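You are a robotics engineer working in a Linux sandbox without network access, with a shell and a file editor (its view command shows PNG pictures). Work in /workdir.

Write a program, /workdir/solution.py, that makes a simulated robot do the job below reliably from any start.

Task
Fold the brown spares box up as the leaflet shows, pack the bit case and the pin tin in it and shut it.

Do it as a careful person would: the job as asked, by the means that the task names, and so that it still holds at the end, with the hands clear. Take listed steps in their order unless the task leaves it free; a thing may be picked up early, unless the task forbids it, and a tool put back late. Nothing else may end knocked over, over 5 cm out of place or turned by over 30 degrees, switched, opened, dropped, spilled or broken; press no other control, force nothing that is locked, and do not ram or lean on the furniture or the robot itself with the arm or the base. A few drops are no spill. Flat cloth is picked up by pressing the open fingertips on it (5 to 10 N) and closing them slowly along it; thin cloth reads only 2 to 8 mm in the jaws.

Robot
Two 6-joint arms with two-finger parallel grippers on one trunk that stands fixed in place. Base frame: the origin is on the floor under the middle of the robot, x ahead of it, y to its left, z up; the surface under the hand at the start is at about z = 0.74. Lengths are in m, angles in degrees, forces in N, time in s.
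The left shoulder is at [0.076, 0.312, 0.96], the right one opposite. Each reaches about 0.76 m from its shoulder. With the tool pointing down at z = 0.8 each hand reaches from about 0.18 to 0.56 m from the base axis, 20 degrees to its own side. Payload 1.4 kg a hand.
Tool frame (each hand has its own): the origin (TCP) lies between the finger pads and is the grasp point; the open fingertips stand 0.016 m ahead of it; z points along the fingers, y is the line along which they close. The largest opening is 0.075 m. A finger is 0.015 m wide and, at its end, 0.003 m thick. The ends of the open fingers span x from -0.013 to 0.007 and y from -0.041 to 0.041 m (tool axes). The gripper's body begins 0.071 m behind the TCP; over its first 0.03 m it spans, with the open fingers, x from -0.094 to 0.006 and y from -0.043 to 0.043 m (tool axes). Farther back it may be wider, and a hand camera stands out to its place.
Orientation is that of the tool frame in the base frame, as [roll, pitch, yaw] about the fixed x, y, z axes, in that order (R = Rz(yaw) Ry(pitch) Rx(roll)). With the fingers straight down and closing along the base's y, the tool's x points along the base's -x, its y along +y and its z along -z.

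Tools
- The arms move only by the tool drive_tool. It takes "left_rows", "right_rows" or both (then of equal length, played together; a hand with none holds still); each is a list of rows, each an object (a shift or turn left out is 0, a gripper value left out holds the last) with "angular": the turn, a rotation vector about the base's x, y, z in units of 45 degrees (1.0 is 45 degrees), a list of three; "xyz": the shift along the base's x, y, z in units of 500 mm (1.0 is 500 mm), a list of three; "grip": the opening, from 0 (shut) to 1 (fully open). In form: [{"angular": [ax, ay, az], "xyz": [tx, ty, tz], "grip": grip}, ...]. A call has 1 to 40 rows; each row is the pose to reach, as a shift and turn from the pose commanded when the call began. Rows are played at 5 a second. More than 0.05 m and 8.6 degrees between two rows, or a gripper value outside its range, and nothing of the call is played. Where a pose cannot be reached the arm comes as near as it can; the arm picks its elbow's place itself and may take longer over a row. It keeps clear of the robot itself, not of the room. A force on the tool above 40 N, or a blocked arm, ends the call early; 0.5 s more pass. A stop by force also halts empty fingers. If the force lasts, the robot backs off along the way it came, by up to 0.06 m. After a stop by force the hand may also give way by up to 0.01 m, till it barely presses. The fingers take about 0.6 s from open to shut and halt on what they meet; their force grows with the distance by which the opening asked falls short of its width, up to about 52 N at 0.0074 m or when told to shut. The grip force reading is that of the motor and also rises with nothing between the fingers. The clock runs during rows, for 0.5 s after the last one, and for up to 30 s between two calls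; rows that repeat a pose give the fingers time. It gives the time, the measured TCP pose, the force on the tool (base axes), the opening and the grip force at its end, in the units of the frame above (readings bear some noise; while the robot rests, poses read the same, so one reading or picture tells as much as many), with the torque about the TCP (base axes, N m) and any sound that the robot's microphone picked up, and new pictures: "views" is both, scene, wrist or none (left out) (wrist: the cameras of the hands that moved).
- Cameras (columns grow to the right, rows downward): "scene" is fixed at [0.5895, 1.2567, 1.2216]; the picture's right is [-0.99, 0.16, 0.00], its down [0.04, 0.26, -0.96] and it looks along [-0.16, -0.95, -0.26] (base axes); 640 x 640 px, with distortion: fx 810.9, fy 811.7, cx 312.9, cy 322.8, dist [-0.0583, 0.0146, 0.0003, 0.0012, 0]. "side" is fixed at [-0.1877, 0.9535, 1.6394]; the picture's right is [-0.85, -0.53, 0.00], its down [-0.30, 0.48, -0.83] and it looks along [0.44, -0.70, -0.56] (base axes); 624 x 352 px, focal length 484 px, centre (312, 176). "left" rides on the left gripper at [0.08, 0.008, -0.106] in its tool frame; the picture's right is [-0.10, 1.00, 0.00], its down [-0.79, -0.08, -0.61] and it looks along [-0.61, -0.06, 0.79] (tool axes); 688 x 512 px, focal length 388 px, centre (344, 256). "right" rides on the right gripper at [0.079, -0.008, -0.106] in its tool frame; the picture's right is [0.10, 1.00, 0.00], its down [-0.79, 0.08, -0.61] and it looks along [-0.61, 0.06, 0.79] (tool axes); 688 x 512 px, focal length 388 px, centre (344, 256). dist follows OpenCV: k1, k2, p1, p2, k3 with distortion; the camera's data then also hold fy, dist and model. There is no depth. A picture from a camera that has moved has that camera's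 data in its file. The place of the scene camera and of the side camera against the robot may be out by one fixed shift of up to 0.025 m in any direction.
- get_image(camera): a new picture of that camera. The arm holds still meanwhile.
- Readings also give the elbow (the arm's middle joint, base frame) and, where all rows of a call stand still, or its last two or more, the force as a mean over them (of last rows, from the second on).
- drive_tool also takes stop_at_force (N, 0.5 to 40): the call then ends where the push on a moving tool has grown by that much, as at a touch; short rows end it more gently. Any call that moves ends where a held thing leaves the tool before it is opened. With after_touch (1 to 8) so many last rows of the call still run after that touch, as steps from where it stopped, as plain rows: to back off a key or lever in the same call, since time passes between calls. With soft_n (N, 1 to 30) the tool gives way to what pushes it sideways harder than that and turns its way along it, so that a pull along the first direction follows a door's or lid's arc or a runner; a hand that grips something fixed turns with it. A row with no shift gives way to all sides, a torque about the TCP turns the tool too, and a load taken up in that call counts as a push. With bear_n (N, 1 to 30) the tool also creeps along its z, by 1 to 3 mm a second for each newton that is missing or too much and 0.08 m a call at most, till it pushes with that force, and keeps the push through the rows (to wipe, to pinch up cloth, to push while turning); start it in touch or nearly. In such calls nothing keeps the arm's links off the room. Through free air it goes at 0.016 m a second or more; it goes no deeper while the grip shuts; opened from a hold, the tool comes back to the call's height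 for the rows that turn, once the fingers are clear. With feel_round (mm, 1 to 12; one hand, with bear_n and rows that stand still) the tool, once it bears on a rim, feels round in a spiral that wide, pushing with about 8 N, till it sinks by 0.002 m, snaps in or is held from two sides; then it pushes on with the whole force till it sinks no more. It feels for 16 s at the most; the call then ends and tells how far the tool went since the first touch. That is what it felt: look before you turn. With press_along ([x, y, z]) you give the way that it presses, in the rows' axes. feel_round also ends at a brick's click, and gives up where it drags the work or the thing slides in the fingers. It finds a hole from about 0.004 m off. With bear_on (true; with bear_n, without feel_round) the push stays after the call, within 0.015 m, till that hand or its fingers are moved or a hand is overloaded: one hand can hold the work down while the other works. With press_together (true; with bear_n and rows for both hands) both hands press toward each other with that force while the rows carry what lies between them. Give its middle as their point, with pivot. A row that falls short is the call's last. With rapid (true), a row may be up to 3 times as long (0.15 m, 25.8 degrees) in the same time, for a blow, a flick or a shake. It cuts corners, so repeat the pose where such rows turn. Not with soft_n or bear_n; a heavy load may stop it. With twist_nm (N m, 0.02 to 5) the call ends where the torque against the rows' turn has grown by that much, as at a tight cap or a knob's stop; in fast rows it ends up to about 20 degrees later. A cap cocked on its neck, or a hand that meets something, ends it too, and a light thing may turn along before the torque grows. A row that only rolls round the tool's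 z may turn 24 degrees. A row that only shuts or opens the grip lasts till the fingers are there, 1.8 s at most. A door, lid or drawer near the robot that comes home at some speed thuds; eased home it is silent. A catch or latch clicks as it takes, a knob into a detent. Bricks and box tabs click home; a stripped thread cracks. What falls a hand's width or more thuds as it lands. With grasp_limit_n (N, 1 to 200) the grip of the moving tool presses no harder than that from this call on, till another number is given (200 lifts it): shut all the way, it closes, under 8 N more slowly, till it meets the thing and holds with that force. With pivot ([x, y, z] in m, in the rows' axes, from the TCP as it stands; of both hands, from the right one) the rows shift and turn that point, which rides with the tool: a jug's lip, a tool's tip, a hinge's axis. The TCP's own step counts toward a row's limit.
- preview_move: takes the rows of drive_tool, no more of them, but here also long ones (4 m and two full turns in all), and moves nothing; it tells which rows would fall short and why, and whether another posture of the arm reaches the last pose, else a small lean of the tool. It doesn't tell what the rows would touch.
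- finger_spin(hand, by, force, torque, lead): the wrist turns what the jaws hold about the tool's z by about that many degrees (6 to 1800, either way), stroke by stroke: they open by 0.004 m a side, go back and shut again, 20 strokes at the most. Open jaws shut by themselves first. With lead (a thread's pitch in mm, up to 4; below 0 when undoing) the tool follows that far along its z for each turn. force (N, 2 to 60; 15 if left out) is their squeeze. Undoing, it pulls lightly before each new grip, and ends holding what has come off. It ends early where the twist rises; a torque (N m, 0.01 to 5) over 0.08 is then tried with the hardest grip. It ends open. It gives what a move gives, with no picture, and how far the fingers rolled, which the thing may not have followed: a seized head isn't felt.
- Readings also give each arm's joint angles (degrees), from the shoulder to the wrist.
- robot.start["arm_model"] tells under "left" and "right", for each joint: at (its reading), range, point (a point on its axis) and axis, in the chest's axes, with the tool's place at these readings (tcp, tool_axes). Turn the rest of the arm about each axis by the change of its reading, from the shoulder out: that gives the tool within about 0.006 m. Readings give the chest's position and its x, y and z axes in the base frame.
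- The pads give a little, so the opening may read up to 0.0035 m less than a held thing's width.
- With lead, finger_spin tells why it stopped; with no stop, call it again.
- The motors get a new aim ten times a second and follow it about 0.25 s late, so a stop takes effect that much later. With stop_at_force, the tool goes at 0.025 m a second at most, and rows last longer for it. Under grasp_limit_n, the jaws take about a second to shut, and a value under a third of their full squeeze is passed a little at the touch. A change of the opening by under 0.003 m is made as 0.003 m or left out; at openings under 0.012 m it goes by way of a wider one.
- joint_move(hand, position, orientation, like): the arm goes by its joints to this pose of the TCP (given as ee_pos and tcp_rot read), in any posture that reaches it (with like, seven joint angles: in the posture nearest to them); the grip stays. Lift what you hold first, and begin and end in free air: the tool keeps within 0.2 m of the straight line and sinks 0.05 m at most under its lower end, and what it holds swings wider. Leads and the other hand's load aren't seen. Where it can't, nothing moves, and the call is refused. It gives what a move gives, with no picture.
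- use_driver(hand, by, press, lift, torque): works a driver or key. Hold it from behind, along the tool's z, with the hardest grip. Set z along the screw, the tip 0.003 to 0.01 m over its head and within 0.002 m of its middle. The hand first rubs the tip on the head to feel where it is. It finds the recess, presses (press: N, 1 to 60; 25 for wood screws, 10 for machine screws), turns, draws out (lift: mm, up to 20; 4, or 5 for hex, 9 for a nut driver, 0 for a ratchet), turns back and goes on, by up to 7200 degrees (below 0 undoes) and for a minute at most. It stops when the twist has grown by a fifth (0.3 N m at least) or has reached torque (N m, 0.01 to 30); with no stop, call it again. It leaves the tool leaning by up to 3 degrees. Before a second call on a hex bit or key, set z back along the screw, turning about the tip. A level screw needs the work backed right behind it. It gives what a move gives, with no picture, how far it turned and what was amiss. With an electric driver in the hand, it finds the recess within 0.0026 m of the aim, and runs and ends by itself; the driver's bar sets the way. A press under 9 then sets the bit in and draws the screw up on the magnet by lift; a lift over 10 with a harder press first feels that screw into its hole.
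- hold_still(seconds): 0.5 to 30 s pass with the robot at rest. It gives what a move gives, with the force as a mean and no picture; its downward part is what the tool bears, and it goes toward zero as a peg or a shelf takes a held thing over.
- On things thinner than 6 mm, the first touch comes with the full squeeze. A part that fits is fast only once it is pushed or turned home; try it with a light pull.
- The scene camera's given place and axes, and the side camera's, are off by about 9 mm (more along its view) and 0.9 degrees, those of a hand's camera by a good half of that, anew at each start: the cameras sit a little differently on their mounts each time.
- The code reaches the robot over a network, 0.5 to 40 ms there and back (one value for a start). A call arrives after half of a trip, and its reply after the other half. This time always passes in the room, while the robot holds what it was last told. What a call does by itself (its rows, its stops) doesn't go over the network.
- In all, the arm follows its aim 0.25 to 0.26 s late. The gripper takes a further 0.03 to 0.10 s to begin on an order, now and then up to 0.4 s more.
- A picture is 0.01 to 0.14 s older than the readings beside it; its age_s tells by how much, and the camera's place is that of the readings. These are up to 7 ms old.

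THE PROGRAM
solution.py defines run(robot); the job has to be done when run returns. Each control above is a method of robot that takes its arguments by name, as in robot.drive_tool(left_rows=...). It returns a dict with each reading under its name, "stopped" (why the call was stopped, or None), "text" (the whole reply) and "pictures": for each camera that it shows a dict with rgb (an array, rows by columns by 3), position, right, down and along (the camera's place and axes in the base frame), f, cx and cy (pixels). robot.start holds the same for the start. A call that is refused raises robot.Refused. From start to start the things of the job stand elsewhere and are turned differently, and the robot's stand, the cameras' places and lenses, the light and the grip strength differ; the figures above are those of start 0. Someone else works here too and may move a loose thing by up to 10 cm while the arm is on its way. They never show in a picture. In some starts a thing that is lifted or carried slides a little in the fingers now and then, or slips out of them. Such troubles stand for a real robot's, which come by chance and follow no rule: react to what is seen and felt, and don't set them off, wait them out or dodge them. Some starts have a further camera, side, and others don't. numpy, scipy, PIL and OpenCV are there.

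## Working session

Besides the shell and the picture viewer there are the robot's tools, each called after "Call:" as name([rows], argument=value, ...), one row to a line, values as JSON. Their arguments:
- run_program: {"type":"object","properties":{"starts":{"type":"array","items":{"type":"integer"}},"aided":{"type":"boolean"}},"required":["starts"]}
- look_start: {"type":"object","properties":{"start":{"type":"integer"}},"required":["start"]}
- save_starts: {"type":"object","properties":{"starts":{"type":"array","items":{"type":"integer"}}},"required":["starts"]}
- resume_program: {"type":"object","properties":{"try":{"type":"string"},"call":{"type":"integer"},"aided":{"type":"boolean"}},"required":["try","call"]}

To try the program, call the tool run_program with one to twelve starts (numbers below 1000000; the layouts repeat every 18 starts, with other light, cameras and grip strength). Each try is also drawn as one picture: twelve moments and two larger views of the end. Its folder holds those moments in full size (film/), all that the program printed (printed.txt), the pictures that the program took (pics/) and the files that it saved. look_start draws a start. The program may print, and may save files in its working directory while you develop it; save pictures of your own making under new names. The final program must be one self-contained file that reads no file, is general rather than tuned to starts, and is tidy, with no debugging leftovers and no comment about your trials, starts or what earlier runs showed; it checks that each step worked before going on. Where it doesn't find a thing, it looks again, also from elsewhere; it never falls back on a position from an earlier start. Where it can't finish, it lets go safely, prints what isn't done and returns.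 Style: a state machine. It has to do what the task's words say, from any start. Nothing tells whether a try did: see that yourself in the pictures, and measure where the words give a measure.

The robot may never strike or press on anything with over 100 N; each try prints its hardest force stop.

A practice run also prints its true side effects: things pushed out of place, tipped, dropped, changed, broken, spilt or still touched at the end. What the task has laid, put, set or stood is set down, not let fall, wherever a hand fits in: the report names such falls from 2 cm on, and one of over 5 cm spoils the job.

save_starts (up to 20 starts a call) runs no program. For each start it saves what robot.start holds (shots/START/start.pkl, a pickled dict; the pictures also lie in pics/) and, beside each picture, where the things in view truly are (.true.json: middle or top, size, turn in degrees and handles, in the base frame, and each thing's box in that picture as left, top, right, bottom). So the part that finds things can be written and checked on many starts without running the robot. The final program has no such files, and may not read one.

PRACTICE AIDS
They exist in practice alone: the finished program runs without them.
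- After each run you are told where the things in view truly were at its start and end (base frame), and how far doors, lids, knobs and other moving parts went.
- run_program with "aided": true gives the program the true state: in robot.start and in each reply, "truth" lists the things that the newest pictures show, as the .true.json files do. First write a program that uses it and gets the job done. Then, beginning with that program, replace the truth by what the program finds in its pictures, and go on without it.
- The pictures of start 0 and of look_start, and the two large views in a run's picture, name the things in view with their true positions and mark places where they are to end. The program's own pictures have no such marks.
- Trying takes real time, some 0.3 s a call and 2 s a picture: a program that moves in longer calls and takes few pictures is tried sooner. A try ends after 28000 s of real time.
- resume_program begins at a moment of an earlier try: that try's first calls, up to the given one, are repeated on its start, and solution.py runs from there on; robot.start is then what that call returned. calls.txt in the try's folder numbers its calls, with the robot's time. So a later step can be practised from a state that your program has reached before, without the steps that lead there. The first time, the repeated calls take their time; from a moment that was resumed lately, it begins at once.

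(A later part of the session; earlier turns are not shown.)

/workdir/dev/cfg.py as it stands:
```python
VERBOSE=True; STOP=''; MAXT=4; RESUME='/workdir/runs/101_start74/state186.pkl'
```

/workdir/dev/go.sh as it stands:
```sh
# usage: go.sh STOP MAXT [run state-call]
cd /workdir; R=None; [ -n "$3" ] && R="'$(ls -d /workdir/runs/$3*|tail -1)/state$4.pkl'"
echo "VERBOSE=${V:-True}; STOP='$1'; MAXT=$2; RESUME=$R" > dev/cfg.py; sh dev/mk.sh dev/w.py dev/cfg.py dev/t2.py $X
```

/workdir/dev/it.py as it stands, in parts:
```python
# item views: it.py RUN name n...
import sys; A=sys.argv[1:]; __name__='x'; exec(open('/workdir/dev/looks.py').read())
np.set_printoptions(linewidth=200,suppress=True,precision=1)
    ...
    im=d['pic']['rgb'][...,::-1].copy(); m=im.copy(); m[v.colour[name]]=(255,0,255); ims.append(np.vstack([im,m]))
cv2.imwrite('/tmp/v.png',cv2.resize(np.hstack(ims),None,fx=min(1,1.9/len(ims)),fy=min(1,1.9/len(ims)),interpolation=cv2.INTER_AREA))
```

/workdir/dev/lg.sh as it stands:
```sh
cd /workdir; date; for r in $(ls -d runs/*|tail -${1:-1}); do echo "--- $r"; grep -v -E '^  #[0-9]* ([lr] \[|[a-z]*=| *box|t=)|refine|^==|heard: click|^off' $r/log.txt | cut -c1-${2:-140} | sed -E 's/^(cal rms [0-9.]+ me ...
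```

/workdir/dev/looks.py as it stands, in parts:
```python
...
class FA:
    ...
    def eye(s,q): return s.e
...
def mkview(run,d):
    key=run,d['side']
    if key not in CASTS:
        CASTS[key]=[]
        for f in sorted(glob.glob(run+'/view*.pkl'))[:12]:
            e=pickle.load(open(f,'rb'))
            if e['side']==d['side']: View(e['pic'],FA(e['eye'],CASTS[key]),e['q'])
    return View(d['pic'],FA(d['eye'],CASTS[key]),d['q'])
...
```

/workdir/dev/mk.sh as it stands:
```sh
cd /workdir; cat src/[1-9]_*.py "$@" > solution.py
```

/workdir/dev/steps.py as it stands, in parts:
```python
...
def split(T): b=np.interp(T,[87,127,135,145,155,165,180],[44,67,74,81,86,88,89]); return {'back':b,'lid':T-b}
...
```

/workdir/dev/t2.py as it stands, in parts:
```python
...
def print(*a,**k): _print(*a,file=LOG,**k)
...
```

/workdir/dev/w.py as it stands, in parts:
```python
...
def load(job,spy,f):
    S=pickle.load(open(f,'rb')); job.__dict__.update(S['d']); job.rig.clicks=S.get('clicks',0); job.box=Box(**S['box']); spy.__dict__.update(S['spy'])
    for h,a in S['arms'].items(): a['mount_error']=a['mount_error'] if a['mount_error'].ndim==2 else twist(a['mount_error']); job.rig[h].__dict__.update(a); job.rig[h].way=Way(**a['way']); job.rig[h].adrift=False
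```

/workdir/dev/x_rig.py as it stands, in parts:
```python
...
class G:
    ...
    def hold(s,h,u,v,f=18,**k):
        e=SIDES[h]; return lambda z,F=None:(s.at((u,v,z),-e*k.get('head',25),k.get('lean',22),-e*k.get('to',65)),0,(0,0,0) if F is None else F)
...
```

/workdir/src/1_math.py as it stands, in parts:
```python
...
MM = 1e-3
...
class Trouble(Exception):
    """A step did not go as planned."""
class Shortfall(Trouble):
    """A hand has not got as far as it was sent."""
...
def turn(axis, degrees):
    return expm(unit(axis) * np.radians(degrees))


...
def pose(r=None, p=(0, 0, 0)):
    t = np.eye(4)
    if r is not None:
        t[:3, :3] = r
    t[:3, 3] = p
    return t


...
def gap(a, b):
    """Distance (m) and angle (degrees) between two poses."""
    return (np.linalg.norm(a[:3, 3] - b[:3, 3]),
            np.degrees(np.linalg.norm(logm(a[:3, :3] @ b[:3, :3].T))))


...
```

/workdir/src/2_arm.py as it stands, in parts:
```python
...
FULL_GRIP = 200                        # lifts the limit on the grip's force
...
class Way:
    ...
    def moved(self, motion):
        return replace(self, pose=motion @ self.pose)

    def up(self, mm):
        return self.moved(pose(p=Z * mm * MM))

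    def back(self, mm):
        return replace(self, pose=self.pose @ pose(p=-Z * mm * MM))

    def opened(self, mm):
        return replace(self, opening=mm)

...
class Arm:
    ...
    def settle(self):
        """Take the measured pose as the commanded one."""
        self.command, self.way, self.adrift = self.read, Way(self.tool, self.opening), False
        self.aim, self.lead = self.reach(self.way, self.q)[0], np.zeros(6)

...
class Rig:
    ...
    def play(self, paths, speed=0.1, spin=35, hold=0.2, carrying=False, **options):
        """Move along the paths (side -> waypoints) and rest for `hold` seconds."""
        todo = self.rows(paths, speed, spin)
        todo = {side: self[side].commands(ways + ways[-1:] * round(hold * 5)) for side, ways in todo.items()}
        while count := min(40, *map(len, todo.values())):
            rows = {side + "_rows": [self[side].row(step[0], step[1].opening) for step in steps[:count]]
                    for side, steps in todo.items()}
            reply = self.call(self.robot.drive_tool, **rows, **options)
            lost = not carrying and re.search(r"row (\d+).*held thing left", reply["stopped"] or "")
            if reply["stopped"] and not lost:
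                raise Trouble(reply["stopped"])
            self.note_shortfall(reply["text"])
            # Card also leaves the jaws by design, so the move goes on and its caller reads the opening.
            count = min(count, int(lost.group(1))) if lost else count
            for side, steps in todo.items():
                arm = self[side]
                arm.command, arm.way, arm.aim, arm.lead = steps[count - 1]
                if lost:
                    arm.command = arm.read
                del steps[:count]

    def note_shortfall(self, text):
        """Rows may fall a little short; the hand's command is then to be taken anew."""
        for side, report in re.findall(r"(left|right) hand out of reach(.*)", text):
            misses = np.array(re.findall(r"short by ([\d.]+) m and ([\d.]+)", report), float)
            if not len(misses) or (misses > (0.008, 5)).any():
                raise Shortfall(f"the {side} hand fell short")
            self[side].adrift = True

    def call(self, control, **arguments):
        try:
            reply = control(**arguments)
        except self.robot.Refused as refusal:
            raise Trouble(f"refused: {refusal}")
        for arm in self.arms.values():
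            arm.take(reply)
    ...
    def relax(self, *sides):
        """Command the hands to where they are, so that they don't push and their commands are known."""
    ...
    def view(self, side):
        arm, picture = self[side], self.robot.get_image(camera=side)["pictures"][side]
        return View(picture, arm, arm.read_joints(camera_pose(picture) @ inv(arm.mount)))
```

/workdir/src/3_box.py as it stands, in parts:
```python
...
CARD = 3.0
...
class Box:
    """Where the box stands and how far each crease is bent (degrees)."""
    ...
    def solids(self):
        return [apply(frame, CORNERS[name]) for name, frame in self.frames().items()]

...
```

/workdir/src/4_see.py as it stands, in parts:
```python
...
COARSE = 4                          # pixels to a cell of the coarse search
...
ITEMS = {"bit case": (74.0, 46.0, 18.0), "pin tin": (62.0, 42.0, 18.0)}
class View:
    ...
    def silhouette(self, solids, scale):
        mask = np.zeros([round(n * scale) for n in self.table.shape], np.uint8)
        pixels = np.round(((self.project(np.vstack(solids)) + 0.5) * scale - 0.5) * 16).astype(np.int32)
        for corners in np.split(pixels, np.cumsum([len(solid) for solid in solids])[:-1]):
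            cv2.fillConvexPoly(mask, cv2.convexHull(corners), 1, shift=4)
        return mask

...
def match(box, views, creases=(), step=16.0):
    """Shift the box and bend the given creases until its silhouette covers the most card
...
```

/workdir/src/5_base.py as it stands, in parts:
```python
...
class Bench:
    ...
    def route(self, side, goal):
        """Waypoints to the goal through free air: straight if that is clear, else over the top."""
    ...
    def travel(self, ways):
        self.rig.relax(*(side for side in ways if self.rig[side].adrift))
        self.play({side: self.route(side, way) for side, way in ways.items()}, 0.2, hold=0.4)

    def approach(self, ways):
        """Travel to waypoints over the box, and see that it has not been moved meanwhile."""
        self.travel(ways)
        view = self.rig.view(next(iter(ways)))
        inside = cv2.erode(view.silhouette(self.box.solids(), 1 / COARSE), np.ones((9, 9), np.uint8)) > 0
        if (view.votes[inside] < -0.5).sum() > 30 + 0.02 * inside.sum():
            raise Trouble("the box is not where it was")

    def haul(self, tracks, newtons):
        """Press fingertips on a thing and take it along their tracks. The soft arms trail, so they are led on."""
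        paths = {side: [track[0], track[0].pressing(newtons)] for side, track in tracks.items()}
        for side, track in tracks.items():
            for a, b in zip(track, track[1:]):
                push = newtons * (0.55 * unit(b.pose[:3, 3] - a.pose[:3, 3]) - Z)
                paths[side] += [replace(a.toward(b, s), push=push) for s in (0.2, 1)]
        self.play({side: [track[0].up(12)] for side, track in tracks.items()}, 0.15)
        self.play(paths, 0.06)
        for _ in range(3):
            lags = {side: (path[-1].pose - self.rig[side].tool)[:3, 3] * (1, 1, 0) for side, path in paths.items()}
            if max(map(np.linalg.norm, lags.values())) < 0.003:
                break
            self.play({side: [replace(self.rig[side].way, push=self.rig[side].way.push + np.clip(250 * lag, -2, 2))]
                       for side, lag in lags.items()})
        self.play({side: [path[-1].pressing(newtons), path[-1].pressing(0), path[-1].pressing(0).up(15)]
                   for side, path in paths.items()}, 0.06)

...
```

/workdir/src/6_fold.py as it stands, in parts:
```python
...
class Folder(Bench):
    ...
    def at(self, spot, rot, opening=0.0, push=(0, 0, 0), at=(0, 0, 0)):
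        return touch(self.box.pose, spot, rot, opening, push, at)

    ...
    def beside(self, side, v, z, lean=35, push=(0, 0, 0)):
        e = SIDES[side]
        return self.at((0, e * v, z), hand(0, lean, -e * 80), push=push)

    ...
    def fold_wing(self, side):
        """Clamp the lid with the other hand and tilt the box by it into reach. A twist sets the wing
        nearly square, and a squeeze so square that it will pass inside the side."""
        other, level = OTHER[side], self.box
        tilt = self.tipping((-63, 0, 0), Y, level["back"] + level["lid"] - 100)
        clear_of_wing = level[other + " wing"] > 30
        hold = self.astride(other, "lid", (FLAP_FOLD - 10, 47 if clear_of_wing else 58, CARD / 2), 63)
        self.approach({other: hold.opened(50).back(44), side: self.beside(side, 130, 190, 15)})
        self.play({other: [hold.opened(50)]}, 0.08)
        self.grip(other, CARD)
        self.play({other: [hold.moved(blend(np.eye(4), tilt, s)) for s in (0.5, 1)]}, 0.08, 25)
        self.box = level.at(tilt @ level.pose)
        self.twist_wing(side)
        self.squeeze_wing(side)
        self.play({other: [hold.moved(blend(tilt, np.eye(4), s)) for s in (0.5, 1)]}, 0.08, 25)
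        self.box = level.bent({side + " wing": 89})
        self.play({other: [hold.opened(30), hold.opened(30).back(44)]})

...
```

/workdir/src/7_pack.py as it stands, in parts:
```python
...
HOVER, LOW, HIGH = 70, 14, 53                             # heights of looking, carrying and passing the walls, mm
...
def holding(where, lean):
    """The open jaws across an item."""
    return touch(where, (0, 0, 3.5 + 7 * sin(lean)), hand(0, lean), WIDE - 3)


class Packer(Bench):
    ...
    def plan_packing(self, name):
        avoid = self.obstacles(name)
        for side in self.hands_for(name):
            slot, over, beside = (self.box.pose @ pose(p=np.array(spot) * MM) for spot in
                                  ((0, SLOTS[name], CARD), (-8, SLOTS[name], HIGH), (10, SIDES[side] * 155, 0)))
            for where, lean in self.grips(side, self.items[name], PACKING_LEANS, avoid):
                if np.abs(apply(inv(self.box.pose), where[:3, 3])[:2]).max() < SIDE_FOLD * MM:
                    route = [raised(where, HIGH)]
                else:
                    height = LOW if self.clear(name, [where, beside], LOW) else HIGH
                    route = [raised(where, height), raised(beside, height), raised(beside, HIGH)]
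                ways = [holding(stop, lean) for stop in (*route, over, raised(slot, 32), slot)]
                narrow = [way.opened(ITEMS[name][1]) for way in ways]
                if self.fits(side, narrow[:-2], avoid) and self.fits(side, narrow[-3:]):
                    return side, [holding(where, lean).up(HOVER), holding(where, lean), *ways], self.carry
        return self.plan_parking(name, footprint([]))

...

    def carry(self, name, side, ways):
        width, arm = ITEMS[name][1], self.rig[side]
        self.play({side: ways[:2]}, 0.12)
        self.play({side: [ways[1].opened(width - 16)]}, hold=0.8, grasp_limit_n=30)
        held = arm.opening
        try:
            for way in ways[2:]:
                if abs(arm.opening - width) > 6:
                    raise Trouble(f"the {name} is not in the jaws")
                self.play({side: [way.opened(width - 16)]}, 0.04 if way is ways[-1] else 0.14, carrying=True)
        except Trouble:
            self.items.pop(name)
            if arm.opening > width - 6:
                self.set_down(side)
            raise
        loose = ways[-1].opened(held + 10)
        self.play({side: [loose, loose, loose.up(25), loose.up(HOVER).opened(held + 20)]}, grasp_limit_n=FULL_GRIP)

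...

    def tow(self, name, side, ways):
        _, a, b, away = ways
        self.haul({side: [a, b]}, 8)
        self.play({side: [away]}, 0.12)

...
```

```bash
cd /workdir; tail -42 runs/102*/log.txt | cut -c1-260
```

```text
  #189 r [ 13.4 -92.7  18.5] F[0 0 0] w30.4/0  box[1 -1 -0]
  #190 r [ 12.8 -93.5  16.5] F[ 1 -1  0] w2.0/57 rs=84 box[2 2 -0]
  #191 r [ 21.8 -98.6  16.4] F[-2  0 -1] w2.0/56  box[9 -2 -0]
  #192 r [ 11.9 -90.8  14.4] F[-1 -2 11] w2.0/57 rs=87 box[0 4 -0]
   refine 212 1.0
  #194 t=389 saw [394.3  86.6] -0.1 box[1 0 -0] rs=92/87 front=51/49 
  #195 l [-149.3   33.1  104.6] F[0 0 0] w0.0/44  box[1 0 -0]
  #196 l [-121.    34.2   43.6] F[0 0 0] w0.0/44  box[1 0 -0]
  #197 l [-63.5  35.5  77.5] F[-3  0  1] w0.0/44 fw=89 iw=2 lfe=89 rfe=90 box[1 0 -0] t1
  #198 l [-49.9  37.4  80.9] F[-1  2  1] w50.0/0 fw=91 iw=8 lfe=92 rfe=93 wt=10 box[5 1 -2]
  #199 l [-26.2  38.   56.4] F[-1 -1  5] w50.4/1 iw=23 lfe=99 ls=82 rfe=100 wt=55 box[5 1 -2]
  #200 l [-57.2  36.1  24. ] F[0 0 5] w33.2/1 iw=49 lfe=93 ls=89 rfe=93 wt=84 box[5 1 -2]
  #201 l [-57.9  34.4  19.9] F[2 1 7] w8.8/40 iw=111 lfe=90 rfe=90 wt=69 box[5 1 -2]
  #202 r [ 15.2 -93.2  15.8] F[0 0 0] w30.4/0  box[6 1 -1]
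  #203 r [ 13.9 -96.6  84.7] F[-1  0  0] w30.4/0  box[6 1 -1]
  #204 r [-49.6 -50.5  56.1] F[0 0 1] w0.0/40  box[6 1 -1]
  #205 r [-52.  -54.2  45.5] F[ 0  0 19] w0.0/40  box[6 2 -1] t1
t: 413.8
left_ee_pos: [0.3436, 0.1224, 0.7711]
left_tcp_rot: [-179.7, 21.8, 89.5]
left_force: [0.4, 0.9, 6.9]
left_mean force: [1.07, 0.74, 5.26]
left_moment: [-0.09, 0.14, -0.09]
left_grip_width: 0.0084
left_gripper_force: 38.9
left_joint angles: [28.8, 26.3, 0.0, 123.7, 19.6, 70.7, -59.9]
left_elbow: [0.1801, 0.234, 1.197]
right_ee_pos: [0.3407, 0.0306, 0.7999]
right_tcp_rot: [153.5, 13.7, -162.4]
right_force: [-0.4, 0.2, 18.6]
right_mean force: [-0.41, -0.23, 19.06]
right_moment: [0.09, 0.0, -0.05]
right_grip_width: 0.0
right_gripper_force: 39.6
right_joint angles: [40.2, 36.0, 0.0, 104.5, 16.7, 70.7, 23.3]
right_elbow: [0.1938, -0.187, 1.1739]
right joints allow a turn about the tool's z of: [100.0, -140.0]
chest position: [-0.0001, 0.0001, 0.96]
chest axes: [[1.0, 0.0, 0.0003], [0.0, 1.0, 0.0], [-0.0003, 0.0, 1.0]]
cmd [310.6 -23.7 740.2] [ 165.7    4.8 -160.7] [ 40.2  41.4 108.   20.9  78.3  21.2] [[-148.  -88.    2.  -88.    2. -118.]
 [ 173.  118.  175.   88.  178.  118.]]
cmd [333.1 126.4 761.3] [-177.9   20.8   90.6] [ 29.2  27.3 125.1  18.8  71.  -59.1]
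```

```bash
cd /workdir; for r in runs/101*; do echo -n "${r##*t} "; grep -E '^[a-z]|held thing|trouble' $r/log.txt | grep -B1 -E 'held thing' | grep -v '^--' | sed -E 's/ >> stopped in row ([0-9]+) \((.)[a-z]* hand.*/:\2/; s/ over until.*//' | tr '\n' ';'; echo; done
python3 - <<'E'
p='src/2_arm.py'; s=open(p).read()
old=s[s.index('            # Card also leaves the jaws by design'):s.index('    def note_shortfall')]
new='''            if lost:
                row = min(count, int(lost.group(1)))
                return self.go_on({side: [step[1] for step in steps[row - 1:]] for side, steps in todo.items()})
            for side, steps in todo.items():
                arm = self[side]
                arm.command, arm.way, arm.aim, arm.lead = steps[count - 1]
                del steps[:count]

    def go_on(self, paths):
        """Card also leaves the jaws by design. The stop that follows leaves both hands slack,
        so they take up their pushes again and finish the move; its caller reads the opening."""
        paths = {side: paths.get(side, [arm.way]) for side, arm in self.arms.items()}
        for side, arm in self.arms.items():
            arm.settle()
            arm.way, arm.adrift = arm.way.opened(paths[side][0].opening), True
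        self.play(paths, 0.2, hold=0)

'''
s=s.replace(old,new); open(p,'w').write(s)
p='src/5_base.py'; s=open(p).read()
s=s.replace('''        self.play({side: self.route(side, way) for side, way in ways.items()}, 0.2, hold=0.4)
''','''        self.play({side: self.route(side, way) for side, way in ways.items()}, 0.2, hold=0.4)
        if any(gap(self.rig[side].tool, way.pose)[0] > 0.025 for side, way in ways.items()):
            raise Shortfall("a hand has not arrived")
''')
open(p,'w').write(s)
E
cat > /tmp/mv.py <<'E'
import pickle,glob,sys,numpy as np
for r in sorted(glob.glob('/workdir/runs/%s*'%sys.argv[1])):
    last={}; out=[]
    for f in sorted(glob.glob(r+'/view*.pkl')):
        t=pickle.load(open(f,'rb'))['truth']
        for n in('bit case','pin tin','B'):
            if n in t:
                c=np.array(t[n]['centre'][:2])
                if n in last and np.linalg.norm(c-last[n])>(0.004 if n!='B' else 0.03): out.append('%s#%s:%.0f'%(n[:1],f[-7:-4],1e3*np.linalg.norm(c-last[n])))
                last[n]=c
    print(r[-2:],*out)
E
python3 /tmp/mv.py 101
```

```text
73 
74 roll the front;  #201:l;roll the front;  #266:l;
76 
78 
79 
80 square the wings;  #387:r;
81 
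82 fold the right wing in;  #296:r;
85 
86 roll the front;  #188:l;
88 
89 
73 p#063:291 B#077:133 B#211:60 b#312:360 B#312:93 b#326:187 B#339:90 b#353:187 p#369:244 b#388:6 p#388:5
74 p#063:213 B#077:151
76 b#061:271 B#072:162 p#092:226 B#229:54 b#330:353 p#346:247
78 B#064:102 p#084:166 B#222:58 b#321:286 b#337:175 p#353:250 b#372:4 p#372:4
79 B#064:76 p#075:142 B#211:50 b#310:120 b#326:145 p#342:249 b#361:5 p#361:5
80 b#064:53 p#077:183 B#091:172 B#245:51 b#349:383 p#365:235 b#391:11 p#391:10 b#408:6 p#408:6
81 p#056:57 p#058:15 p#072:258 B#086:144 B#231:65 b#332:311 p#348:250 b#367:5
82 p#063:216 B#077:170 B#231:56 b#334:327 p#350:250 b#369:5 p#369:5
85 p#088:60 B#238:58 b#339:315 p#355:246
86 p#065:63 p#075:255 B#214:59 b#326:131 b#342:177 p#358:248 b#377:5 p#377:4
88 p#064:281 B#078:146 B#225:59 b#324:296 b#340:175 p#356:248 b#375:5 p#375:6
89 p#063:182 B#079:80 B#225:60 b#327:363 p#343:251 b#362:5 p#362:4
```

```bash
cd /workdir; sed -n '/fold the flap/,/shut the lid/p' runs/101_start73/log.txt | grep -v refine | cut -c1-150 | tail -32; echo; sed -n '1,/put the box/p' runs/101_start81/log.txt | grep -v refine| cut -c1-150 | tail -9
```

```text
fold the flap in
  #287 r [-57.1 -54.9  22.6] F[0 0 0] w9.2/12  box[-2 -4 1]
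  #288 r [-64.2 -51.2  22.4] F[0 0 4] w9.2/12  box[-5 -2 -0] t11
  #291 l=32 box[-5 -2 -0] t11
  #292 r [-59.2 -54.3  20.3] F[ 0  1 11] w9.2/12 bw=24 lf=110 box[-3 -3 -1]
  #293 bw=39 lf=62 box[-3 -3 -1]
  #295 wt=77 box[-3 -3 -1]
  #299 t=627 saw [338.3 104.3] 6.3 box[-1 -3 -0] flap=65/62 
== #299 t=627 real=911 bc [ 454.1 -267. ] err[ 1.  -1.5] -1 pt [348.1 389.8] err[1.4 2.9] -0
pack the bit case
  #310 rs=90 box[-2 83 -1]
  #315 t=654 saw [331.  197.2] 3.7 box[-1 -2 1]  
== #315 t=654 real=947 bc [338.7  73.1] err[-0.2 -1.4] -1 pt [350.4 398.5] err[ 6.2 10.4] -0
move the bit case out of the way
  #320 r [   3.8 -314.2   23.2] F[ 2  3 12] w0.0/42  box[-1 -2 1]
  #321 r [   3.1 -313.7   23.2] F[ 0  2 11] w0.0/41  box[-1 -2 1]
  #322 r [   1.3 -312.4   23.4] F[ 1  0 11] w0.0/42  box[-1 -2 1]
  #323 r [   1.1 -311.4   23.2] F[ 1  0 12] w0.0/42  box[-1 -2 1]
  #329 t=678 saw [330.8 196.9] 3.9 box[-0 -2 1]  
== #329 t=678 real=973 bc [ 356.2 -112.6] err[ 1.2 -1.7] -0 pt [349.1 396. ] err[4.3 8.5] 1
put the box in place
  #335 l [-13.5  -0.5  23.9] F[-1  0  0] w2.1/54  box[1 -93 3]
  #340 t=698 saw [338.7 107.7] 6.8 box[-1 -3 0]  
== #340 t=698 real=998 bc [ 358.6 -110.2] err[-1.2 -4.2] -1 pt [349.1 396. ] err[4.3 8.5] 1
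pack the bit case
  #356 t=723 saw [338.7 105.8] 6.4 box[-0 -1 1]  
== #356 t=723 real=1027 bc [342.5  69.3] err[-0.7  2.5] 1 pt [349.1 396. ] err[4.3 8.5] 1
pack the pin tin
  #372 t=750 saw [338.6 107.8] 7.0 box[-0 -3 0]  
== #372 t=750 real=1058 bc [343.4  68.8] err[-1.6  3. ] -0 pt [333.8 150.8] err[0.2 8.2] 1
shut the lid

find the blank
cal rms 1.06 mean 0.76 17 [-0.9 -1.9  7.8] [ 0.1  0.1 -0.9 -1.9 -0.6 -1.4] [-3.6 -2.3  3.9] [-0.3  0.5  4.8] [-0.2 -0.   0.   0.2  1.1 -2.7] [3.4 2.4 
  #53 t=71 saw [483.9 -38.8] 13.2 box[-1 6 1]  
off [ 2.9 -5.8] -0.8
== #53 t=71 real=95 bc [ 407.6 -237.9] err[1.3 2. ] -0 pt [525.5 165.2] err[ 1.6 -1.1] 0
move the pin tin out of the way
  #75 t=109 saw [482.6 -38.2] 13.7 box[1 -1 -1]  
== #75 t=109 real=139 bc [ 407.6 -237.9] err[1.3 2. ] -0 pt [348.3 392. ] err[-0.4 -2.9] -0
put the box in place
```

```bash
cd /workdir; cat dev/looks.py | head -30; python3 - <<'E'
import pickle,glob
for f in sorted(glob.glob('/workdir/runs/101_start79/view*.pkl')):
    d=pickle.load(open(f,'rb')); 
    if d['box']: print(f[-7:-4],d['side'][0],'%.2f'%(d['eye'][2,3]-.74),end='; ')
E
grep -E '^==' -A1 runs/101_start79/log.txt | grep -v '^--' | cut -c1-28 | sed -E 's/ t=.*//' | tr '\n' ' '
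```

```text
# offline evaluation of look(): python3 dev/looks.py runglob...
import sys,glob,pickle,re,os,time
src=''.join(open(f).read() for f in sorted(glob.glob('/workdir/src/[1-9]_*.py'))); exec(src)
NAMES={'front':'front wall','top':'wall top','inner':'inner wall','back':'back wall','flap':'lid flap','left wing':'left lid wing','right wing':'right lid wing'}
class FA:
    def __init__(s,e,casts=None): s.e=e; s.casts=[] if casts is None else casts
    def eye(s,q): return s.e
CASTS={}
def mkview(run,d):
    key=run,d['side']
    if key not in CASTS:
        CASTS[key]=[]
        for f in sorted(glob.glob(run+'/view*.pkl'))[:12]:
            e=pickle.load(open(f,'rb'))
            if e['side']==d['side']: View(e['pic'],FA(e['eye'],CASTS[key]),e['q'])
    return View(d['pic'],FA(d['eye'],CASTS[key]),d['q'])
def short(n): return ''.join(w[0] for w in n.split()) if ' ' in n else n
def cases(pats):
  for run in sorted(sum((glob.glob(f'/workdir/runs/{p}*') for p in pats),[])):
    if not os.path.exists(run+'/log.txt'): continue
    last=None
    for l in open(run+'/log.txt'):
        if l[0] not in ' =' and not l.startswith(('cal','off')): last=l.strip()
        m=re.match(r'  #(\d+) t=\d+ saw',l)
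        if not m: continue
        n=int(m.group(1)); ds=[]
        while os.path.exists(f'{run}/view{n:03d}.pkl') and len(ds)<2: ds.insert(0,pickle.load(open(f'{run}/view{n:03d}.pkl','rb'))); n-=1
        if len(ds)<2 or ds[-1]['off'] is None: continue
        box=Box(*ds[0]['box']); lid={k:box[k] for k in('back','lid')}
        side='left' if 'left' in last else 'right'
046 l 0.39; 047 r 0.40; 049 l 0.40; 050 r 0.40; 052 l 0.27; 053 r 0.28; 055 l 0.16; 064 l 0.27; 065 r 0.28; 068 l 0.17; 075 l 0.17; 077 l 0.27; 078 r 0.27; 080 l 0.19; 087 l 0.27; 088 r 0.27; 090 l 0.18; 097 l 0.27; 098 r 0.28; 100 r 0.20; 107 l 0.27; 108 r 0.28; 110 r 0.19; 117 l 0.27; 118 r 0.28; 120 l 0.22; 136 l 0.27; 137 r 0.28; 139 r 0.23; 155 l 0.27; 156 r 0.27; 158 r 0.19; 173 l 0.27; 174 r 0.28; 176 r 0.20; 182 l 0.27; 200 l 0.27; 201 r 0.28; 204 l 0.20; 211 l 0.27; 212 r 0.28; 214 r 0.15; 227 l 0.27; 228 r 0.28; 230 r 0.15; 245 l 0.27; 246 r 0.28; 248 r 0.13; 263 l 0.27; 264 r 0.28; 266 l 0.13; 281 l 0.27; 282 r 0.28; 284 r 0.12; 298 l 0.27; 299 r 0.28; 302 r 0.21; 310 r 0.21; 312 l 0.27; 313 r 0.28; 316 r 0.18; 326 r 0.18; 328 l 0.27; 329 r 0.28; 332 l 0.17; 342 l 0.18; 344 l 0.27; 345 r 0.28; 347 l 0.13; 361 l 0.27; 362 r 0.28; == #0 find the blank == #53 put the box in place == #65 move the pin tin out of the  == #78 lift the left side == #88 fold the left side up == #98 lift the right side == #108 fold the right side up == #118 fold the left ears in == #137 fold the right ears in == #156 fold the front up == #174 roll the front over until it == #201 put the box in place == #212 fold the back up == #228 crease the lid == #246 fold the left wing in == #264 fold the right wing in == #282 fold the flap in == #299 pack the bit case == #313 pack the bit case == #329 pack the pin tin == #345 shut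 the lid 
```

```bash
cd /workdir; cat > dev/moved.py <<'E'
import sys
args=sys.argv[1:]; src_=open('/workdir/dev/looks.py').read(); exec(src_[:src_.index('def cases')])
from collections import defaultdict
def old(box,view):
    inside = cv2.erode(view.silhouette(box.solids(), 1 / COARSE), np.ones((9, 9), np.uint8)) > 0
    return (view.votes[inside] < -0.5).sum() > 30 + 0.02 * inside.sum()
def new(box,view):
    f,s=match(box,[view],step=32); s0=match(box,[view],step=0)[1]
    return gap(f.pose,box.pose)[0]*1e3,gap(f.pose,box.pose)[1],s-s0
R=defaultdict(list)
for run in sorted(sum((glob.glob(f'/workdir/runs/{p}*') for p in args),[])):
    L=open(run+'/log.txt').read().split('\n')
    for i,l in enumerate(L):
        m=re.match(r'== #(\d+)',l)
        if not m or int(m.group(1))==0: continue
        n=int(m.group(1)); name=L[i+1]
        if name.startswith(('move','find')): continue
        end=[int(x.group(1)) for x in (re.match(r'== #(\d+)',k) or re.match(r'  #(\d+) t=\d+ saw.*lid=9',k) for k in L[i+1:]) if x][:1]
        if not end: continue
        vs=[k for k in range(n+1,end[0]-1) if os.path.exists(f'{run}/view{k:03d}.pkl')]
        if not vs: continue
        d=pickle.load(open(f'{run}/view{vs[-1] if name.startswith("pack") else vs[0]:03d}.pkl','rb')); v=mkview(run,d); box=Box(*d['box'])
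        if name.startswith('pack') and np.linalg.norm(v.eye[:2,3]-box.pose[:2,3])>.16: continue
        rng=np.random.default_rng(n); o=[]
        for k,dist in enumerate((25,25,50,50,90,90)):
            a=rng.uniform(0,360); b=box.at(pose(p=turn(Z,a)@X*dist*MM)@box.pose); o.append((old(b,v),*new(b,v)))
        R[re.sub(' over.*','',name)].append((old(box,v),new(box,v),o))
for k,r in R.items():
    z=np.array([x[1] for x in r]); o=np.array([x[2] for x in r],float)
    print('%-24s n%2d falseOld %d | null max d %.0f a %.0f gain %.0f | old'%(k,len(r),sum(x[0] for x in r),*z.max(0)),*['%.2f'%o[:,j:j+2,0].mean() for j in(0,2,4)],'| min d',*['%.0f'%o[:,j:j+2,1].min() for j in(0,2,4)],'min gain',*['%.0f'%o[:,j:j+2,3].min() for j in(0,2,4)])
E
time python3 dev/moved.py 101_start7[689] 101_start8[012589]
```

```text
put the box in place     n26 falseOld 0 | null max d 8 a 2 gain 105 | old 0.33 0.58 0.90 | min d 10 6 12 min gain 90 81 677
lift the left side       n10 falseOld 0 | null max d 3 a 0 gain 54 | old 0.15 0.65 0.85 | min d 20 47 88 min gain 325 610 1223
fold the left side up    n 9 falseOld 0 | null max d 10 a 2 gain 89 | old 0.17 0.61 0.67 | min d 20 14 80 min gain 99 227 1231
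lift the right side      n 9 falseOld 0 | null max d 4 a 0 gain 76 | old 0.56 0.61 0.78 | min d 22 38 88 min gain 245 581 1175
fold the right side up   n 9 falseOld 0 | null max d 6 a 1 gain 71 | old 0.39 0.28 0.78 | min d 19 44 83 min gain 102 260 670
fold the left ears in    n 9 falseOld 0 | null max d 12 a 3 gain 56 | old 0.17 0.67 0.72 | min d 20 46 76 min gain 135 260 728
fold the right ears in   n 9 falseOld 0 | null max d 6 a 2 gain 23 | old 0.28 0.72 0.61 | min d 21 46 85 min gain 193 453 635
fold the front up        n 9 falseOld 0 | null max d 6 a 1 gain 193 | old 0.11 0.72 1.00 | min d 21 37 77 min gain 229 465 1725
roll the front           n 9 falseOld 0 | null max d 7 a 1 gain 186 | old 0.39 0.78 0.89 | min d 19 46 29 min gain 261 791 1304
fold the back up         n 9 falseOld 0 | null max d 10 a 2 gain 121 | old 0.50 0.50 0.83 | min d 18 43 62 min gain 295 623 1029
crease the lid           n 9 falseOld 0 | null max d 7 a 1 gain 69 | old 0.33 0.39 0.61 | min d 22 45 79 min gain 295 721 1393
fold the left wing in    n 9 falseOld 0 | null max d 192 a 28 gain 3281 | old 0.33 0.67 0.83 | min d 6 10 15 min gain 78 152 88
fold the right wing in   n 9 falseOld 0 | null max d 10 a 2 gain 56 | old 0.83 0.83 0.89 | min d 6 32 11 min gain 49 138 245
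fold the flap in         n 9 falseOld 0 | null max d 11 a 1 gain 43 | old 0.39 0.44 0.17 | min d 18 36 50 min gain 123 312 1551
pack the bit case        n 9 falseOld 0 | null max d 7 a 3 gain 210 | old 0.33 0.83 0.94 | min d 18 38 19 min gain 256 511 1016
pack the pin tin         n 9 falseOld 0 | null max d 3 a 1 gain 178 | old 0.44 0.94 0.89 | min d 7 37 87 min gain 461 1156 2438
shut the lid             n10 falseOld 0 | null max d 10 a 2 gain 73 | old 0.65 0.35 0.45 | min d 14 16 82 min gain 103 278 358
square the wings         n 1 falseOld 0 | null max d 3 a 0 gain 20 | old 0.50 0.00 1.00 | min d 27 53 55 min gain 590 911 1294
real	0m40.957s
user	0m39.881s
sys	0m0.896s
```

```bash
cd /workdir; cat > /tmp/w.py <<'E'
src_=open('/workdir/dev/looks.py').read(); exec(src_[:src_.index('def cases')])
ims=[]
for run in sorted(glob.glob('/workdir/runs/101_start*')):
    L=open(run+'/log.txt').read().split('\n')
    for i,l in enumerate(L):
        if l.startswith('fold the left wing'):
            n=int(re.match(r'== #(\d+)',L[i-1]).group(1)); k=next(k for k in range(n+1,n+9) if os.path.exists(f'{run}/view{k:03d}.pkl'))
            d=pickle.load(open(f'{run}/view{k:03d}.pkl','rb')); v=mkview(run,d); box=Box(*d['box']); f,s=match(box,[v],step=32); g=gap(f.pose,box.pose)[0]*1e3
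            print(run[-2:],round(g),end='; ')
            im=d['pic']['rgb'][...,::-1].copy(); c=im.copy(); c[v.card]=(0,0,255); c[v.table]=(0,255,0)
            cs,_=cv2.findContours(v.silhouette(box.solids(),1),cv2.RETR_LIST,cv2.CHAIN_APPROX_NONE); cv2.drawContours(im,cs,-1,(255,255,255),2)
            ims.append((g,np.hstack([im,c])))
ims.sort(key=lambda x:-x[0]); cv2.imwrite('/tmp/v.png',cv2.resize(np.vstack([ims[0][1],ims[-1][1]]),None,fx=.55,fy=.55))
E
python3 /tmp/w.py
```

```text
73 131; 76 5; 78 138; 79 7; 80 170; 81 133; 82 156; 85 142; 86 142; 88 152; 89 192; 
```

View /tmp/v.png

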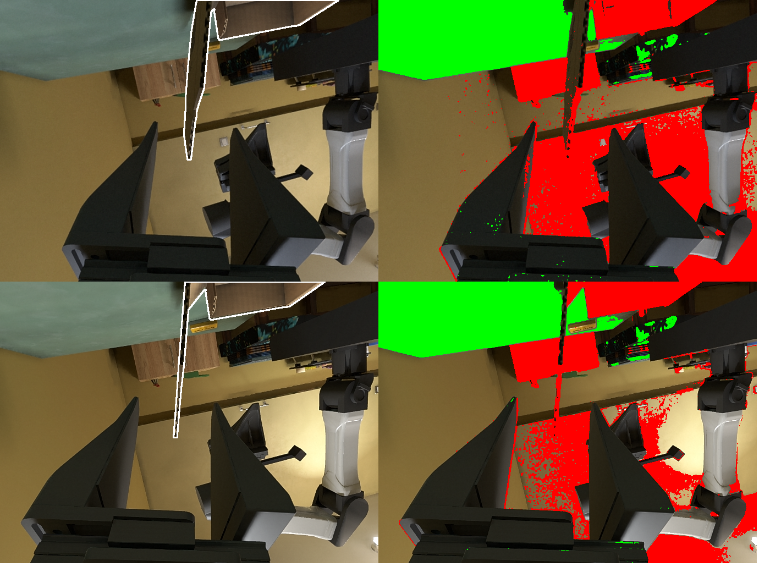

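```bash
cd /workdir; python3 - <<'E'
p='src/5_base.py'; s=open(p).read()
old=s[s.index('    def approach(self, ways):'):s.index('    def haul(')]
new='''    def confirm(self, side):
        """See from where this hand is that the box has not been moved."""
        distance, angle = gap(match(self.box, [self.rig.view(side)], step=32)[0].pose, self.box.pose)
        if distance > 0.018 or angle > 8:
            raise Trouble("the box is not where it was")

    def approach(self, ways):
        """Travel to waypoints over the box, and have the first hand look at it from there."""
        self.travel(ways)
        self.confirm(next(iter(ways)))

'''
s=s.replace(old,new); open(p,'w').write(s)
p='src/6_fold.py'; s=open(p).read()
s=s.replace('self.approach({other: hold.opened(50).back(44), side: self.beside(side, 130, 190, 15)})','self.approach({side: self.beside(side, 130, 190, 15), other: hold.opened(50).back(44)})')
open(p,'w').write(s)
p='src/7_pack.py'; s=open(p).read()
old=s[s.index('    def carry(self, name, side, ways):'):s.index('    def tow(')]
new='''    def carry(self, name, side, ways, into_box=False):
        """Grip the item at the second waypoint and let it go at the last."""
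        width, arm = ITEMS[name][1], self.rig[side]
        pick, *path = (way.opened(width - 16) for way in ways[1:])
        self.play({side: ways[:2]}, 0.12)
        self.play({side: [pick]}, hold=0.8, grasp_limit_n=30)
        held = arm.opening
        if abs(held - width) > 6:
            raise Trouble(f"the {name} is not in the jaws")
        try:
            for way in path:
                if into_box and way is path[-2]:
                    self.confirm(side)
                self.play({side: [way]}, 0.04 if way is path[-1] else 0.14, carrying=True)
                if arm.opening < width - 6:
                    raise Trouble(f"the {name} has slipped out")
        except Trouble:
            self.items.pop(name)
            if arm.opening > width - 6:
                self.put_back(side, pick)
            raise
        loose = ways[-1].opened(held + 10)
        self.play({side: [loose, loose, loose.up(25), loose.up(HOVER).opened(held + 20)]}, grasp_limit_n=FULL_GRIP)

    def put_back(self, side, pick):
        """Take what the hand holds back to where it was picked up, and lower it until it rests on something."""
        self.rig.relax(side)
        now, over = self.rig[side].way.opened(pick.opening), pick.up(HIGH + CARD)
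        self.play({side: [now.up((over.pose - now.pose)[2, 3] / MM), over]}, carrying=True)
        self.play({side: [pick]}, 0.03, carrying=True, stop_at_force=8)

'''
s=s.replace(old,new)
s=s.replace('''                    return side, [holding(where, lean).up(HOVER), holding(where, lean), *ways], self.carry
''','''                    ways = [holding(where, lean).up(HOVER), holding(where, lean), *ways]
                    return side, ways, partial(self.carry, into_box=True)
''')
open(p,'w').write(s)
E
grep -n "carry\|set_down\|approach" dev/dry2.py | head; grep -n "pack the bit" -B1 runs/101_start73/log.txt | head -3
```

```text
45:    J.travel=J.approach=travel
50:    def carry(name,h,ways):
51:        play({h:ways[:2]+[w.opened(45) for w in ways[2:]]+[ways[-1].up(70)]}); J.items[name]=ways[-1].pose@inv(ways[1].pose)@J.items[name]; J.items[name][2,3]=TABLE; st['did']='carry %s %s %.0f'%(h,J.items[name][:2,3]*1000,yaw_of(J.items[name]))
54:    J.carry,J.tow=carry,tow
163-== #299 t=627 real=911 bc [ 454.1 -267. ] err[ 1.  -1.5] -1 pt [348.1 389.8] err[1.4 2.9] -0
164:pack the bit case
--
```

```bash
cd /workdir; sed -i 's/def carry(name,h,ways):/def carry(name,h,ways,into_box=False):/' dev/dry2.py; timeout 300 python3 dev/dry2.py q 1 2>&1 | tail -3; V=False sh dev/go.sh '' 7; python3 -m pyflakes solution.py 2>/dev/null | head
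```

```text
1  pack the bit case tow right [ 350. -110.]  vias 0 t526 cpu0.7
1  pack the bit case carry right [344.3  70.3] -173  vias 0 t542 cpu0.3
1  pack the pin tin carry left [335.5 141.7] 7 deck=21#3 vias 0 t560 cpu0.3
```

Call:
run_program(starts=[73,74,72,75,77,83,84,87,91,92,94,98], aided=true)

```text
start 73: the program ran to its end; ended at 813 s after 412 calls; force stops 0; side effects: none; picture: runs/103_start73/film.png
truly, at the start (base frame, m): brown spares box middle [0.407, -0.049, 0.741], turned -94.0 degrees; bit case middle [0.448, -0.266, 0.749], turned -175.0 degrees; brown spares box inside top [0.409, -0.049, 0.743], turned -94.0 degrees; pin tin middle [0.47, 0.129, 0.749], turned 23.0 degrees; brown spares box right front ear middle [0.315, -0.157, 0.741], turned to -0.0 degrees (shut 90.0, open 0.0); brown spares box right side middle [0.4, -0.162, 0.741], turned to 0.0 degrees (shut 90.0, open 0.0); brown spares box right back ear middle [0.482, -0.167, 0.741], turned to 0.0 degrees (shut 90.0, open 0.0); brown spares box front wall middle [0.324, -0.044, 0.741], turned to -0.0 degrees (shut 90.0, open 0.0); brown spares box wall top middle [0.299, -0.042, 0.741], turned to -0.0 degrees (shut 90.0, open 0.0); brown spares box inner wall middle [0.275, -0.041, 0.741], turned to 0.0 degrees (shut 90.0, open 0.0); brown spares box back wall middle [0.49, -0.055, 0.741], turned to -0.0 degrees (shut 90.0, open 0.0); brown spares box right lid wing middle [0.564, -0.162, 0.741], turned to 0.0 degrees (shut 90.0, open 0.0); brown spares box lid middle [0.568, -0.06, 0.741], turned to -0.0 degrees (shut 90.0, open 0.0); brown spares box left front ear middle [0.329, 0.069, 0.741], turned to -0.0 degrees (shut 90.0, open 0.0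); brown spares box left side middle [0.414, 0.064, 0.741], turned to 0.0 degrees (shut 90.0, open 0.0); brown spares box left back ear middle [0.497, 0.058, 0.741], turned to 0.0 degrees (shut 90.0, open 0.0)
truly, at the end (base frame, m): brown spares box middle [0.327, 0.104, 0.741], turned -84.0 degrees; bit case middle [0.332, 0.07, 0.752], turned -174.0 degrees; brown spares box inside top [0.328, 0.104, 0.743], turned -84.0 degrees; pin tin middle [0.322, 0.14, 0.752], turned 6.0 degrees; brown spares box left side middle [0.317, 0.195, 0.763], turned to 89.2 degrees (shut 90.0, open 0.0); brown spares box left lid wing middle [0.322, 0.19, 0.768], turned to 93.3 degrees (shut 90.0, open 0.0); brown spares box wall top middle [0.268, 0.098, 0.785], turned to 77.6 degrees (shut 90.0, open 0.0); brown spares box left back ear middle [0.378, 0.177, 0.763], turned to 89.4 degrees (shut 90.0, open 0.0); brown spares box lid middle [0.334, 0.104, 0.784], turned to 93.6 degrees (shut 90.0, open 0.0); brown spares box lid flap middle [0.277, 0.098, 0.766], turned to 86.0 degrees (shut 90.0, open 0.0); brown spares box inner wall middle [0.272, 0.098, 0.765], turned to 101.3 degrees (shut 90.0, open 0.0); brown spares box front wall middle [0.265, 0.097, 0.763], turned to 89.5 degrees (shut 90.0, open 0.0); brown spares box back wall middle [0.389, 0.11, 0.763], turned to 87.2 degrees (shut 90.0, open 0.0); brown spares box right front ear middle [0.275, 0.033, 0.763], turned to 89.5 degrees (shut 90.0, open 0.0); brown spares box right lid wing middle [0.34, 0.019, 0.768], turned to 94.0 degrees (shut 90.0, open 0.0); brown spares box right back ear middle [0.392, 0.042, 0.763], turned to 89.6 degrees (shut 90.0, open 0.0)
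truly, parts that move: brown spares box right front ear turns from 90 (shut) to 0 (open) degrees: -0 at the start, -3.3 to 155.7 on the way, 89.5 at the end; brown spares box right side turns from 90 (shut) to 0 (open) degrees: 0 at the start, -0.1 to 136 on the way, 89.2 at the end; brown spares box right back ear turns from 90 (shut) to 0 (open) degrees: 0 at the start, -3.3 to 162.5 on the way, 89.6 at the end; brown spares box front wall turns from 90 (shut) to 0 (open) degrees: -0 at the start, -0 to 91.4 on the way, 89.5 at the end; brown spares box wall top turns from 90 (shut) to 0 (open) degrees: -0 at the start, -0 to 90.1 on the way, 77.6 at the end; brown spares box inner wall turns from 90 (shut) to 0 (open) degrees: 0 at the start, 0 to 110.1 on the way, 101.3 at the end; brown spares box back wall turns from 90 (shut) to 0 (open) degrees: -0 at the start, -0.6 to 90.6 on the way, 87.2 at the end; brown spares box right lid wing turns from 90 (shut) to 0 (open) degrees: 0 at the start, 0 to 166.1 on the way, 94 at the end
calls 412 real 1190 troubles 2 The box is folded, packed and shut.

start 74: the program ran to its end; ended at 453 s after 217 calls; force stops 0; side effects: none; picture: runs/103_start74/film.png
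truly, at the start (base frame, m): brown spares box middle [0.296, -0.055, 0.741], turned -71.0 degrees; bit case middle [0.367, -0.245, 0.749], turned 76.0 degrees; brown spares box inside top [0.298, -0.054, 0.743], turned -71.0 degrees; pin tin middle [0.408, 0.18, 0.749], turned 64.0 degrees; brown spares box left back ear middle [0.337, 0.079, 0.741], turned to 0.0 degrees (shut 90.0, open 0.0); brown spares box left side middle [0.259, 0.052, 0.741], turned to 0.0 degrees (shut 90.0, open 0.0); brown spares box left lid wing middle [0.418, 0.096, 0.741], turned to 0.0 degrees (shut 90.0, open 0.0); brown spares box back wall middle [0.375, -0.028, 0.741], turned to -0.0 degrees (shut 90.0, open 0.0); brown spares box right front ear middle [0.252, -0.189, 0.741], turned to -0.0 degrees (shut 90.0, open 0.0); brown spares box left front ear middle [0.179, 0.024, 0.741], turned to -0.0 degrees (shut 90.0, open 0.0); brown spares box right side middle [0.333, -0.162, 0.741], turned to 0.0 degrees (shut 90.0, open 0.0); brown spares box lid middle [0.449, -0.002, 0.741], turned to -0.0 degrees (shut 90.0, open 0.0); brown spares box front wall middle [0.217, -0.082, 0.741], turned to -0.0 degrees (shut 90.0, open 0.0); brown spares box wall top middle [0.194, -0.09, 0.741], turned to -0.0 degrees (shut 90.0, open 0.0); brown spares box right back ear middle [0.411, -0.134, 0.741], turned to 0.0 degrees (shut 90.0, open 0.0); brown spares box inner wall middle [0.171, -0.098, 0.741], turned to 0.0 degrees (shut 90.0, open 0.0)
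truly, at the end (base frame, m): brown spares box middle [0.382, 0.081, 0.741], turned -94.0 degrees; bit case middle [0.367, -0.245, 0.749], turned 76.0 degrees; brown spares box inside top [0.384, 0.081, 0.743], turned -94.0 degrees; pin tin middle [0.348, 0.384, 0.749], turned 17.0 degrees; brown spares box left front ear middle [0.328, 0.155, 0.768], turned to 85.5 degrees (shut 90.0, open 0.0); brown spares box left side middle [0.39, 0.177, 0.763], turned to 77.8 degrees (shut 90.0, open 0.0); brown spares box inner wall middle [0.25, 0.091, 0.742], turned to -0.0 degrees (shut 90.0, open 0.0); brown spares box wall top middle [0.275, 0.089, 0.742], turned to -0.0 degrees (shut 90.0, open 0.0); brown spares box front wall middle [0.299, 0.088, 0.742], turned to 0.0 degrees (shut 90.0, open 0.0); brown spares box left back ear middle [0.446, 0.149, 0.768], turned to 91.1 degrees (shut 90.0, open 0.0); brown spares box right front ear middle [0.317, 0.017, 0.768], turned to 85.0 degrees (shut 90.0, open 0.0); box leaflet middle [0.535, -0.55, 0.873], turned -90.0 degrees; brown spares box right side middle [0.375, -0.014, 0.763], turned to 78.9 degrees (shut 90.0, open 0.0); brown spares box back wall middle [0.465, 0.075, 0.742], turned to 0.1 degrees (shut 90.0, open 0.0); brown spares box left lid wing middle [0.554, 0.171, 0.742], turned to 0.0 degrees (shut 90.0, open 0.0)
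truly, parts that move: brown spares box left back ear turns from 90 (shut) to 0 (open) degrees: 0 at the start, -2.3 to 161.3 on the way, 91.1 at the end; brown spares box left side turns from 90 (shut) to 0 (open) degrees: 0 at the start, -0.1 to 135.5 on the way, 77.8 at the end; brown spares box left lid wing turns from 90 (shut) to 0 (open) degrees: 0 at the start, 0 to 0 on the way, 0 at the end; brown spares box back wall turns from 90 (shut) to 0 (open) degrees: -0 at the start, -0 to 0.3 on the way, 0.1 at the end; brown spares box right front ear turns from 90 (shut) to 0 (open) degrees: -0 at the start, -5.5 to 151.1 on the way, 85 at the end; brown spares box left front ear turns from 90 (shut) to 0 (open) degrees: -0 at the start, -2.3 to 151.7 on the way, 85.5 at the end; brown spares box right side turns from 90 (shut) to 0 (open) degrees: 0 at the start, 0 to 137.1 on the way, 78.9 at the end; brown spares box lid turns from 90 (shut) to 0 (open) degrees: -0 at the start, -0.1 to -0 on the way, -0.1 at the end
calls 217 real 586 troubles 5 Not done: fold the right ears in; fold the front up; roll the front over until its tabs click; fold the back up; crease the lid; fold the left wing in; fold the right wing in; fold the flap in; pack t

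start 72: the program ran to its end; ended at 800 s after 385 calls; force stops 0; side effects: none; picture: runs/103_start72/film.png
truly, at the start (base frame, m): brown spares box middle [0.333, 0.03, 0.741], turned -121.0 degrees; bit case middle [0.669, -0.234, 0.749], turned -85.0 degrees; brown spares box inside top [0.334, 0.029, 0.743], turned -121.0 degrees; pin tin middle [0.52, 0.149, 0.749], turned 22.0 degrees; brown spares box left front ear middle [0.317, 0.171, 0.741], turned to -0.0 degrees (shut 90.0, open 0.0); brown spares box right back ear middle [0.347, -0.109, 0.741], turned to 0.0 degrees (shut 90.0, open 0.0); brown spares box right lid wing middle [0.422, -0.142, 0.741], turned to 0.0 degrees (shut 90.0, open 0.0); brown spares box left side middle [0.391, 0.128, 0.741], turned to 0.0 degrees (shut 90.0, open 0.0); brown spares box right side middle [0.275, -0.067, 0.741], turned to 0.0 degrees (shut 90.0, open 0.0); brown spares box front wall middle [0.261, 0.073, 0.741], turned to -0.0 degrees (shut 90.0, open 0.0); brown spares box left back ear middle [0.462, 0.085, 0.741], turned to 0.0 degrees (shut 90.0, open 0.0); brown spares box wall top middle [0.24, 0.085, 0.741], turned to -0.0 degrees (shut 90.0, open 0.0); brown spares box inner wall middle [0.219, 0.098, 0.741], turned to 0.0 degrees (shut 90.0, open 0.0); brown spares box lid middle [0.472, -0.052, 0.741], turned to -0.0 degrees (shut 90.0, open 0.0); brown spares box back wall middle [0.405, -0.012, 0.741], turned to -0.0 degrees (shut 90.0, open 0.0); brown spares box lid flap middle [0.535, -0.089, 0.741], turned to 0.0 degrees (shut 90.0, open 0.0)
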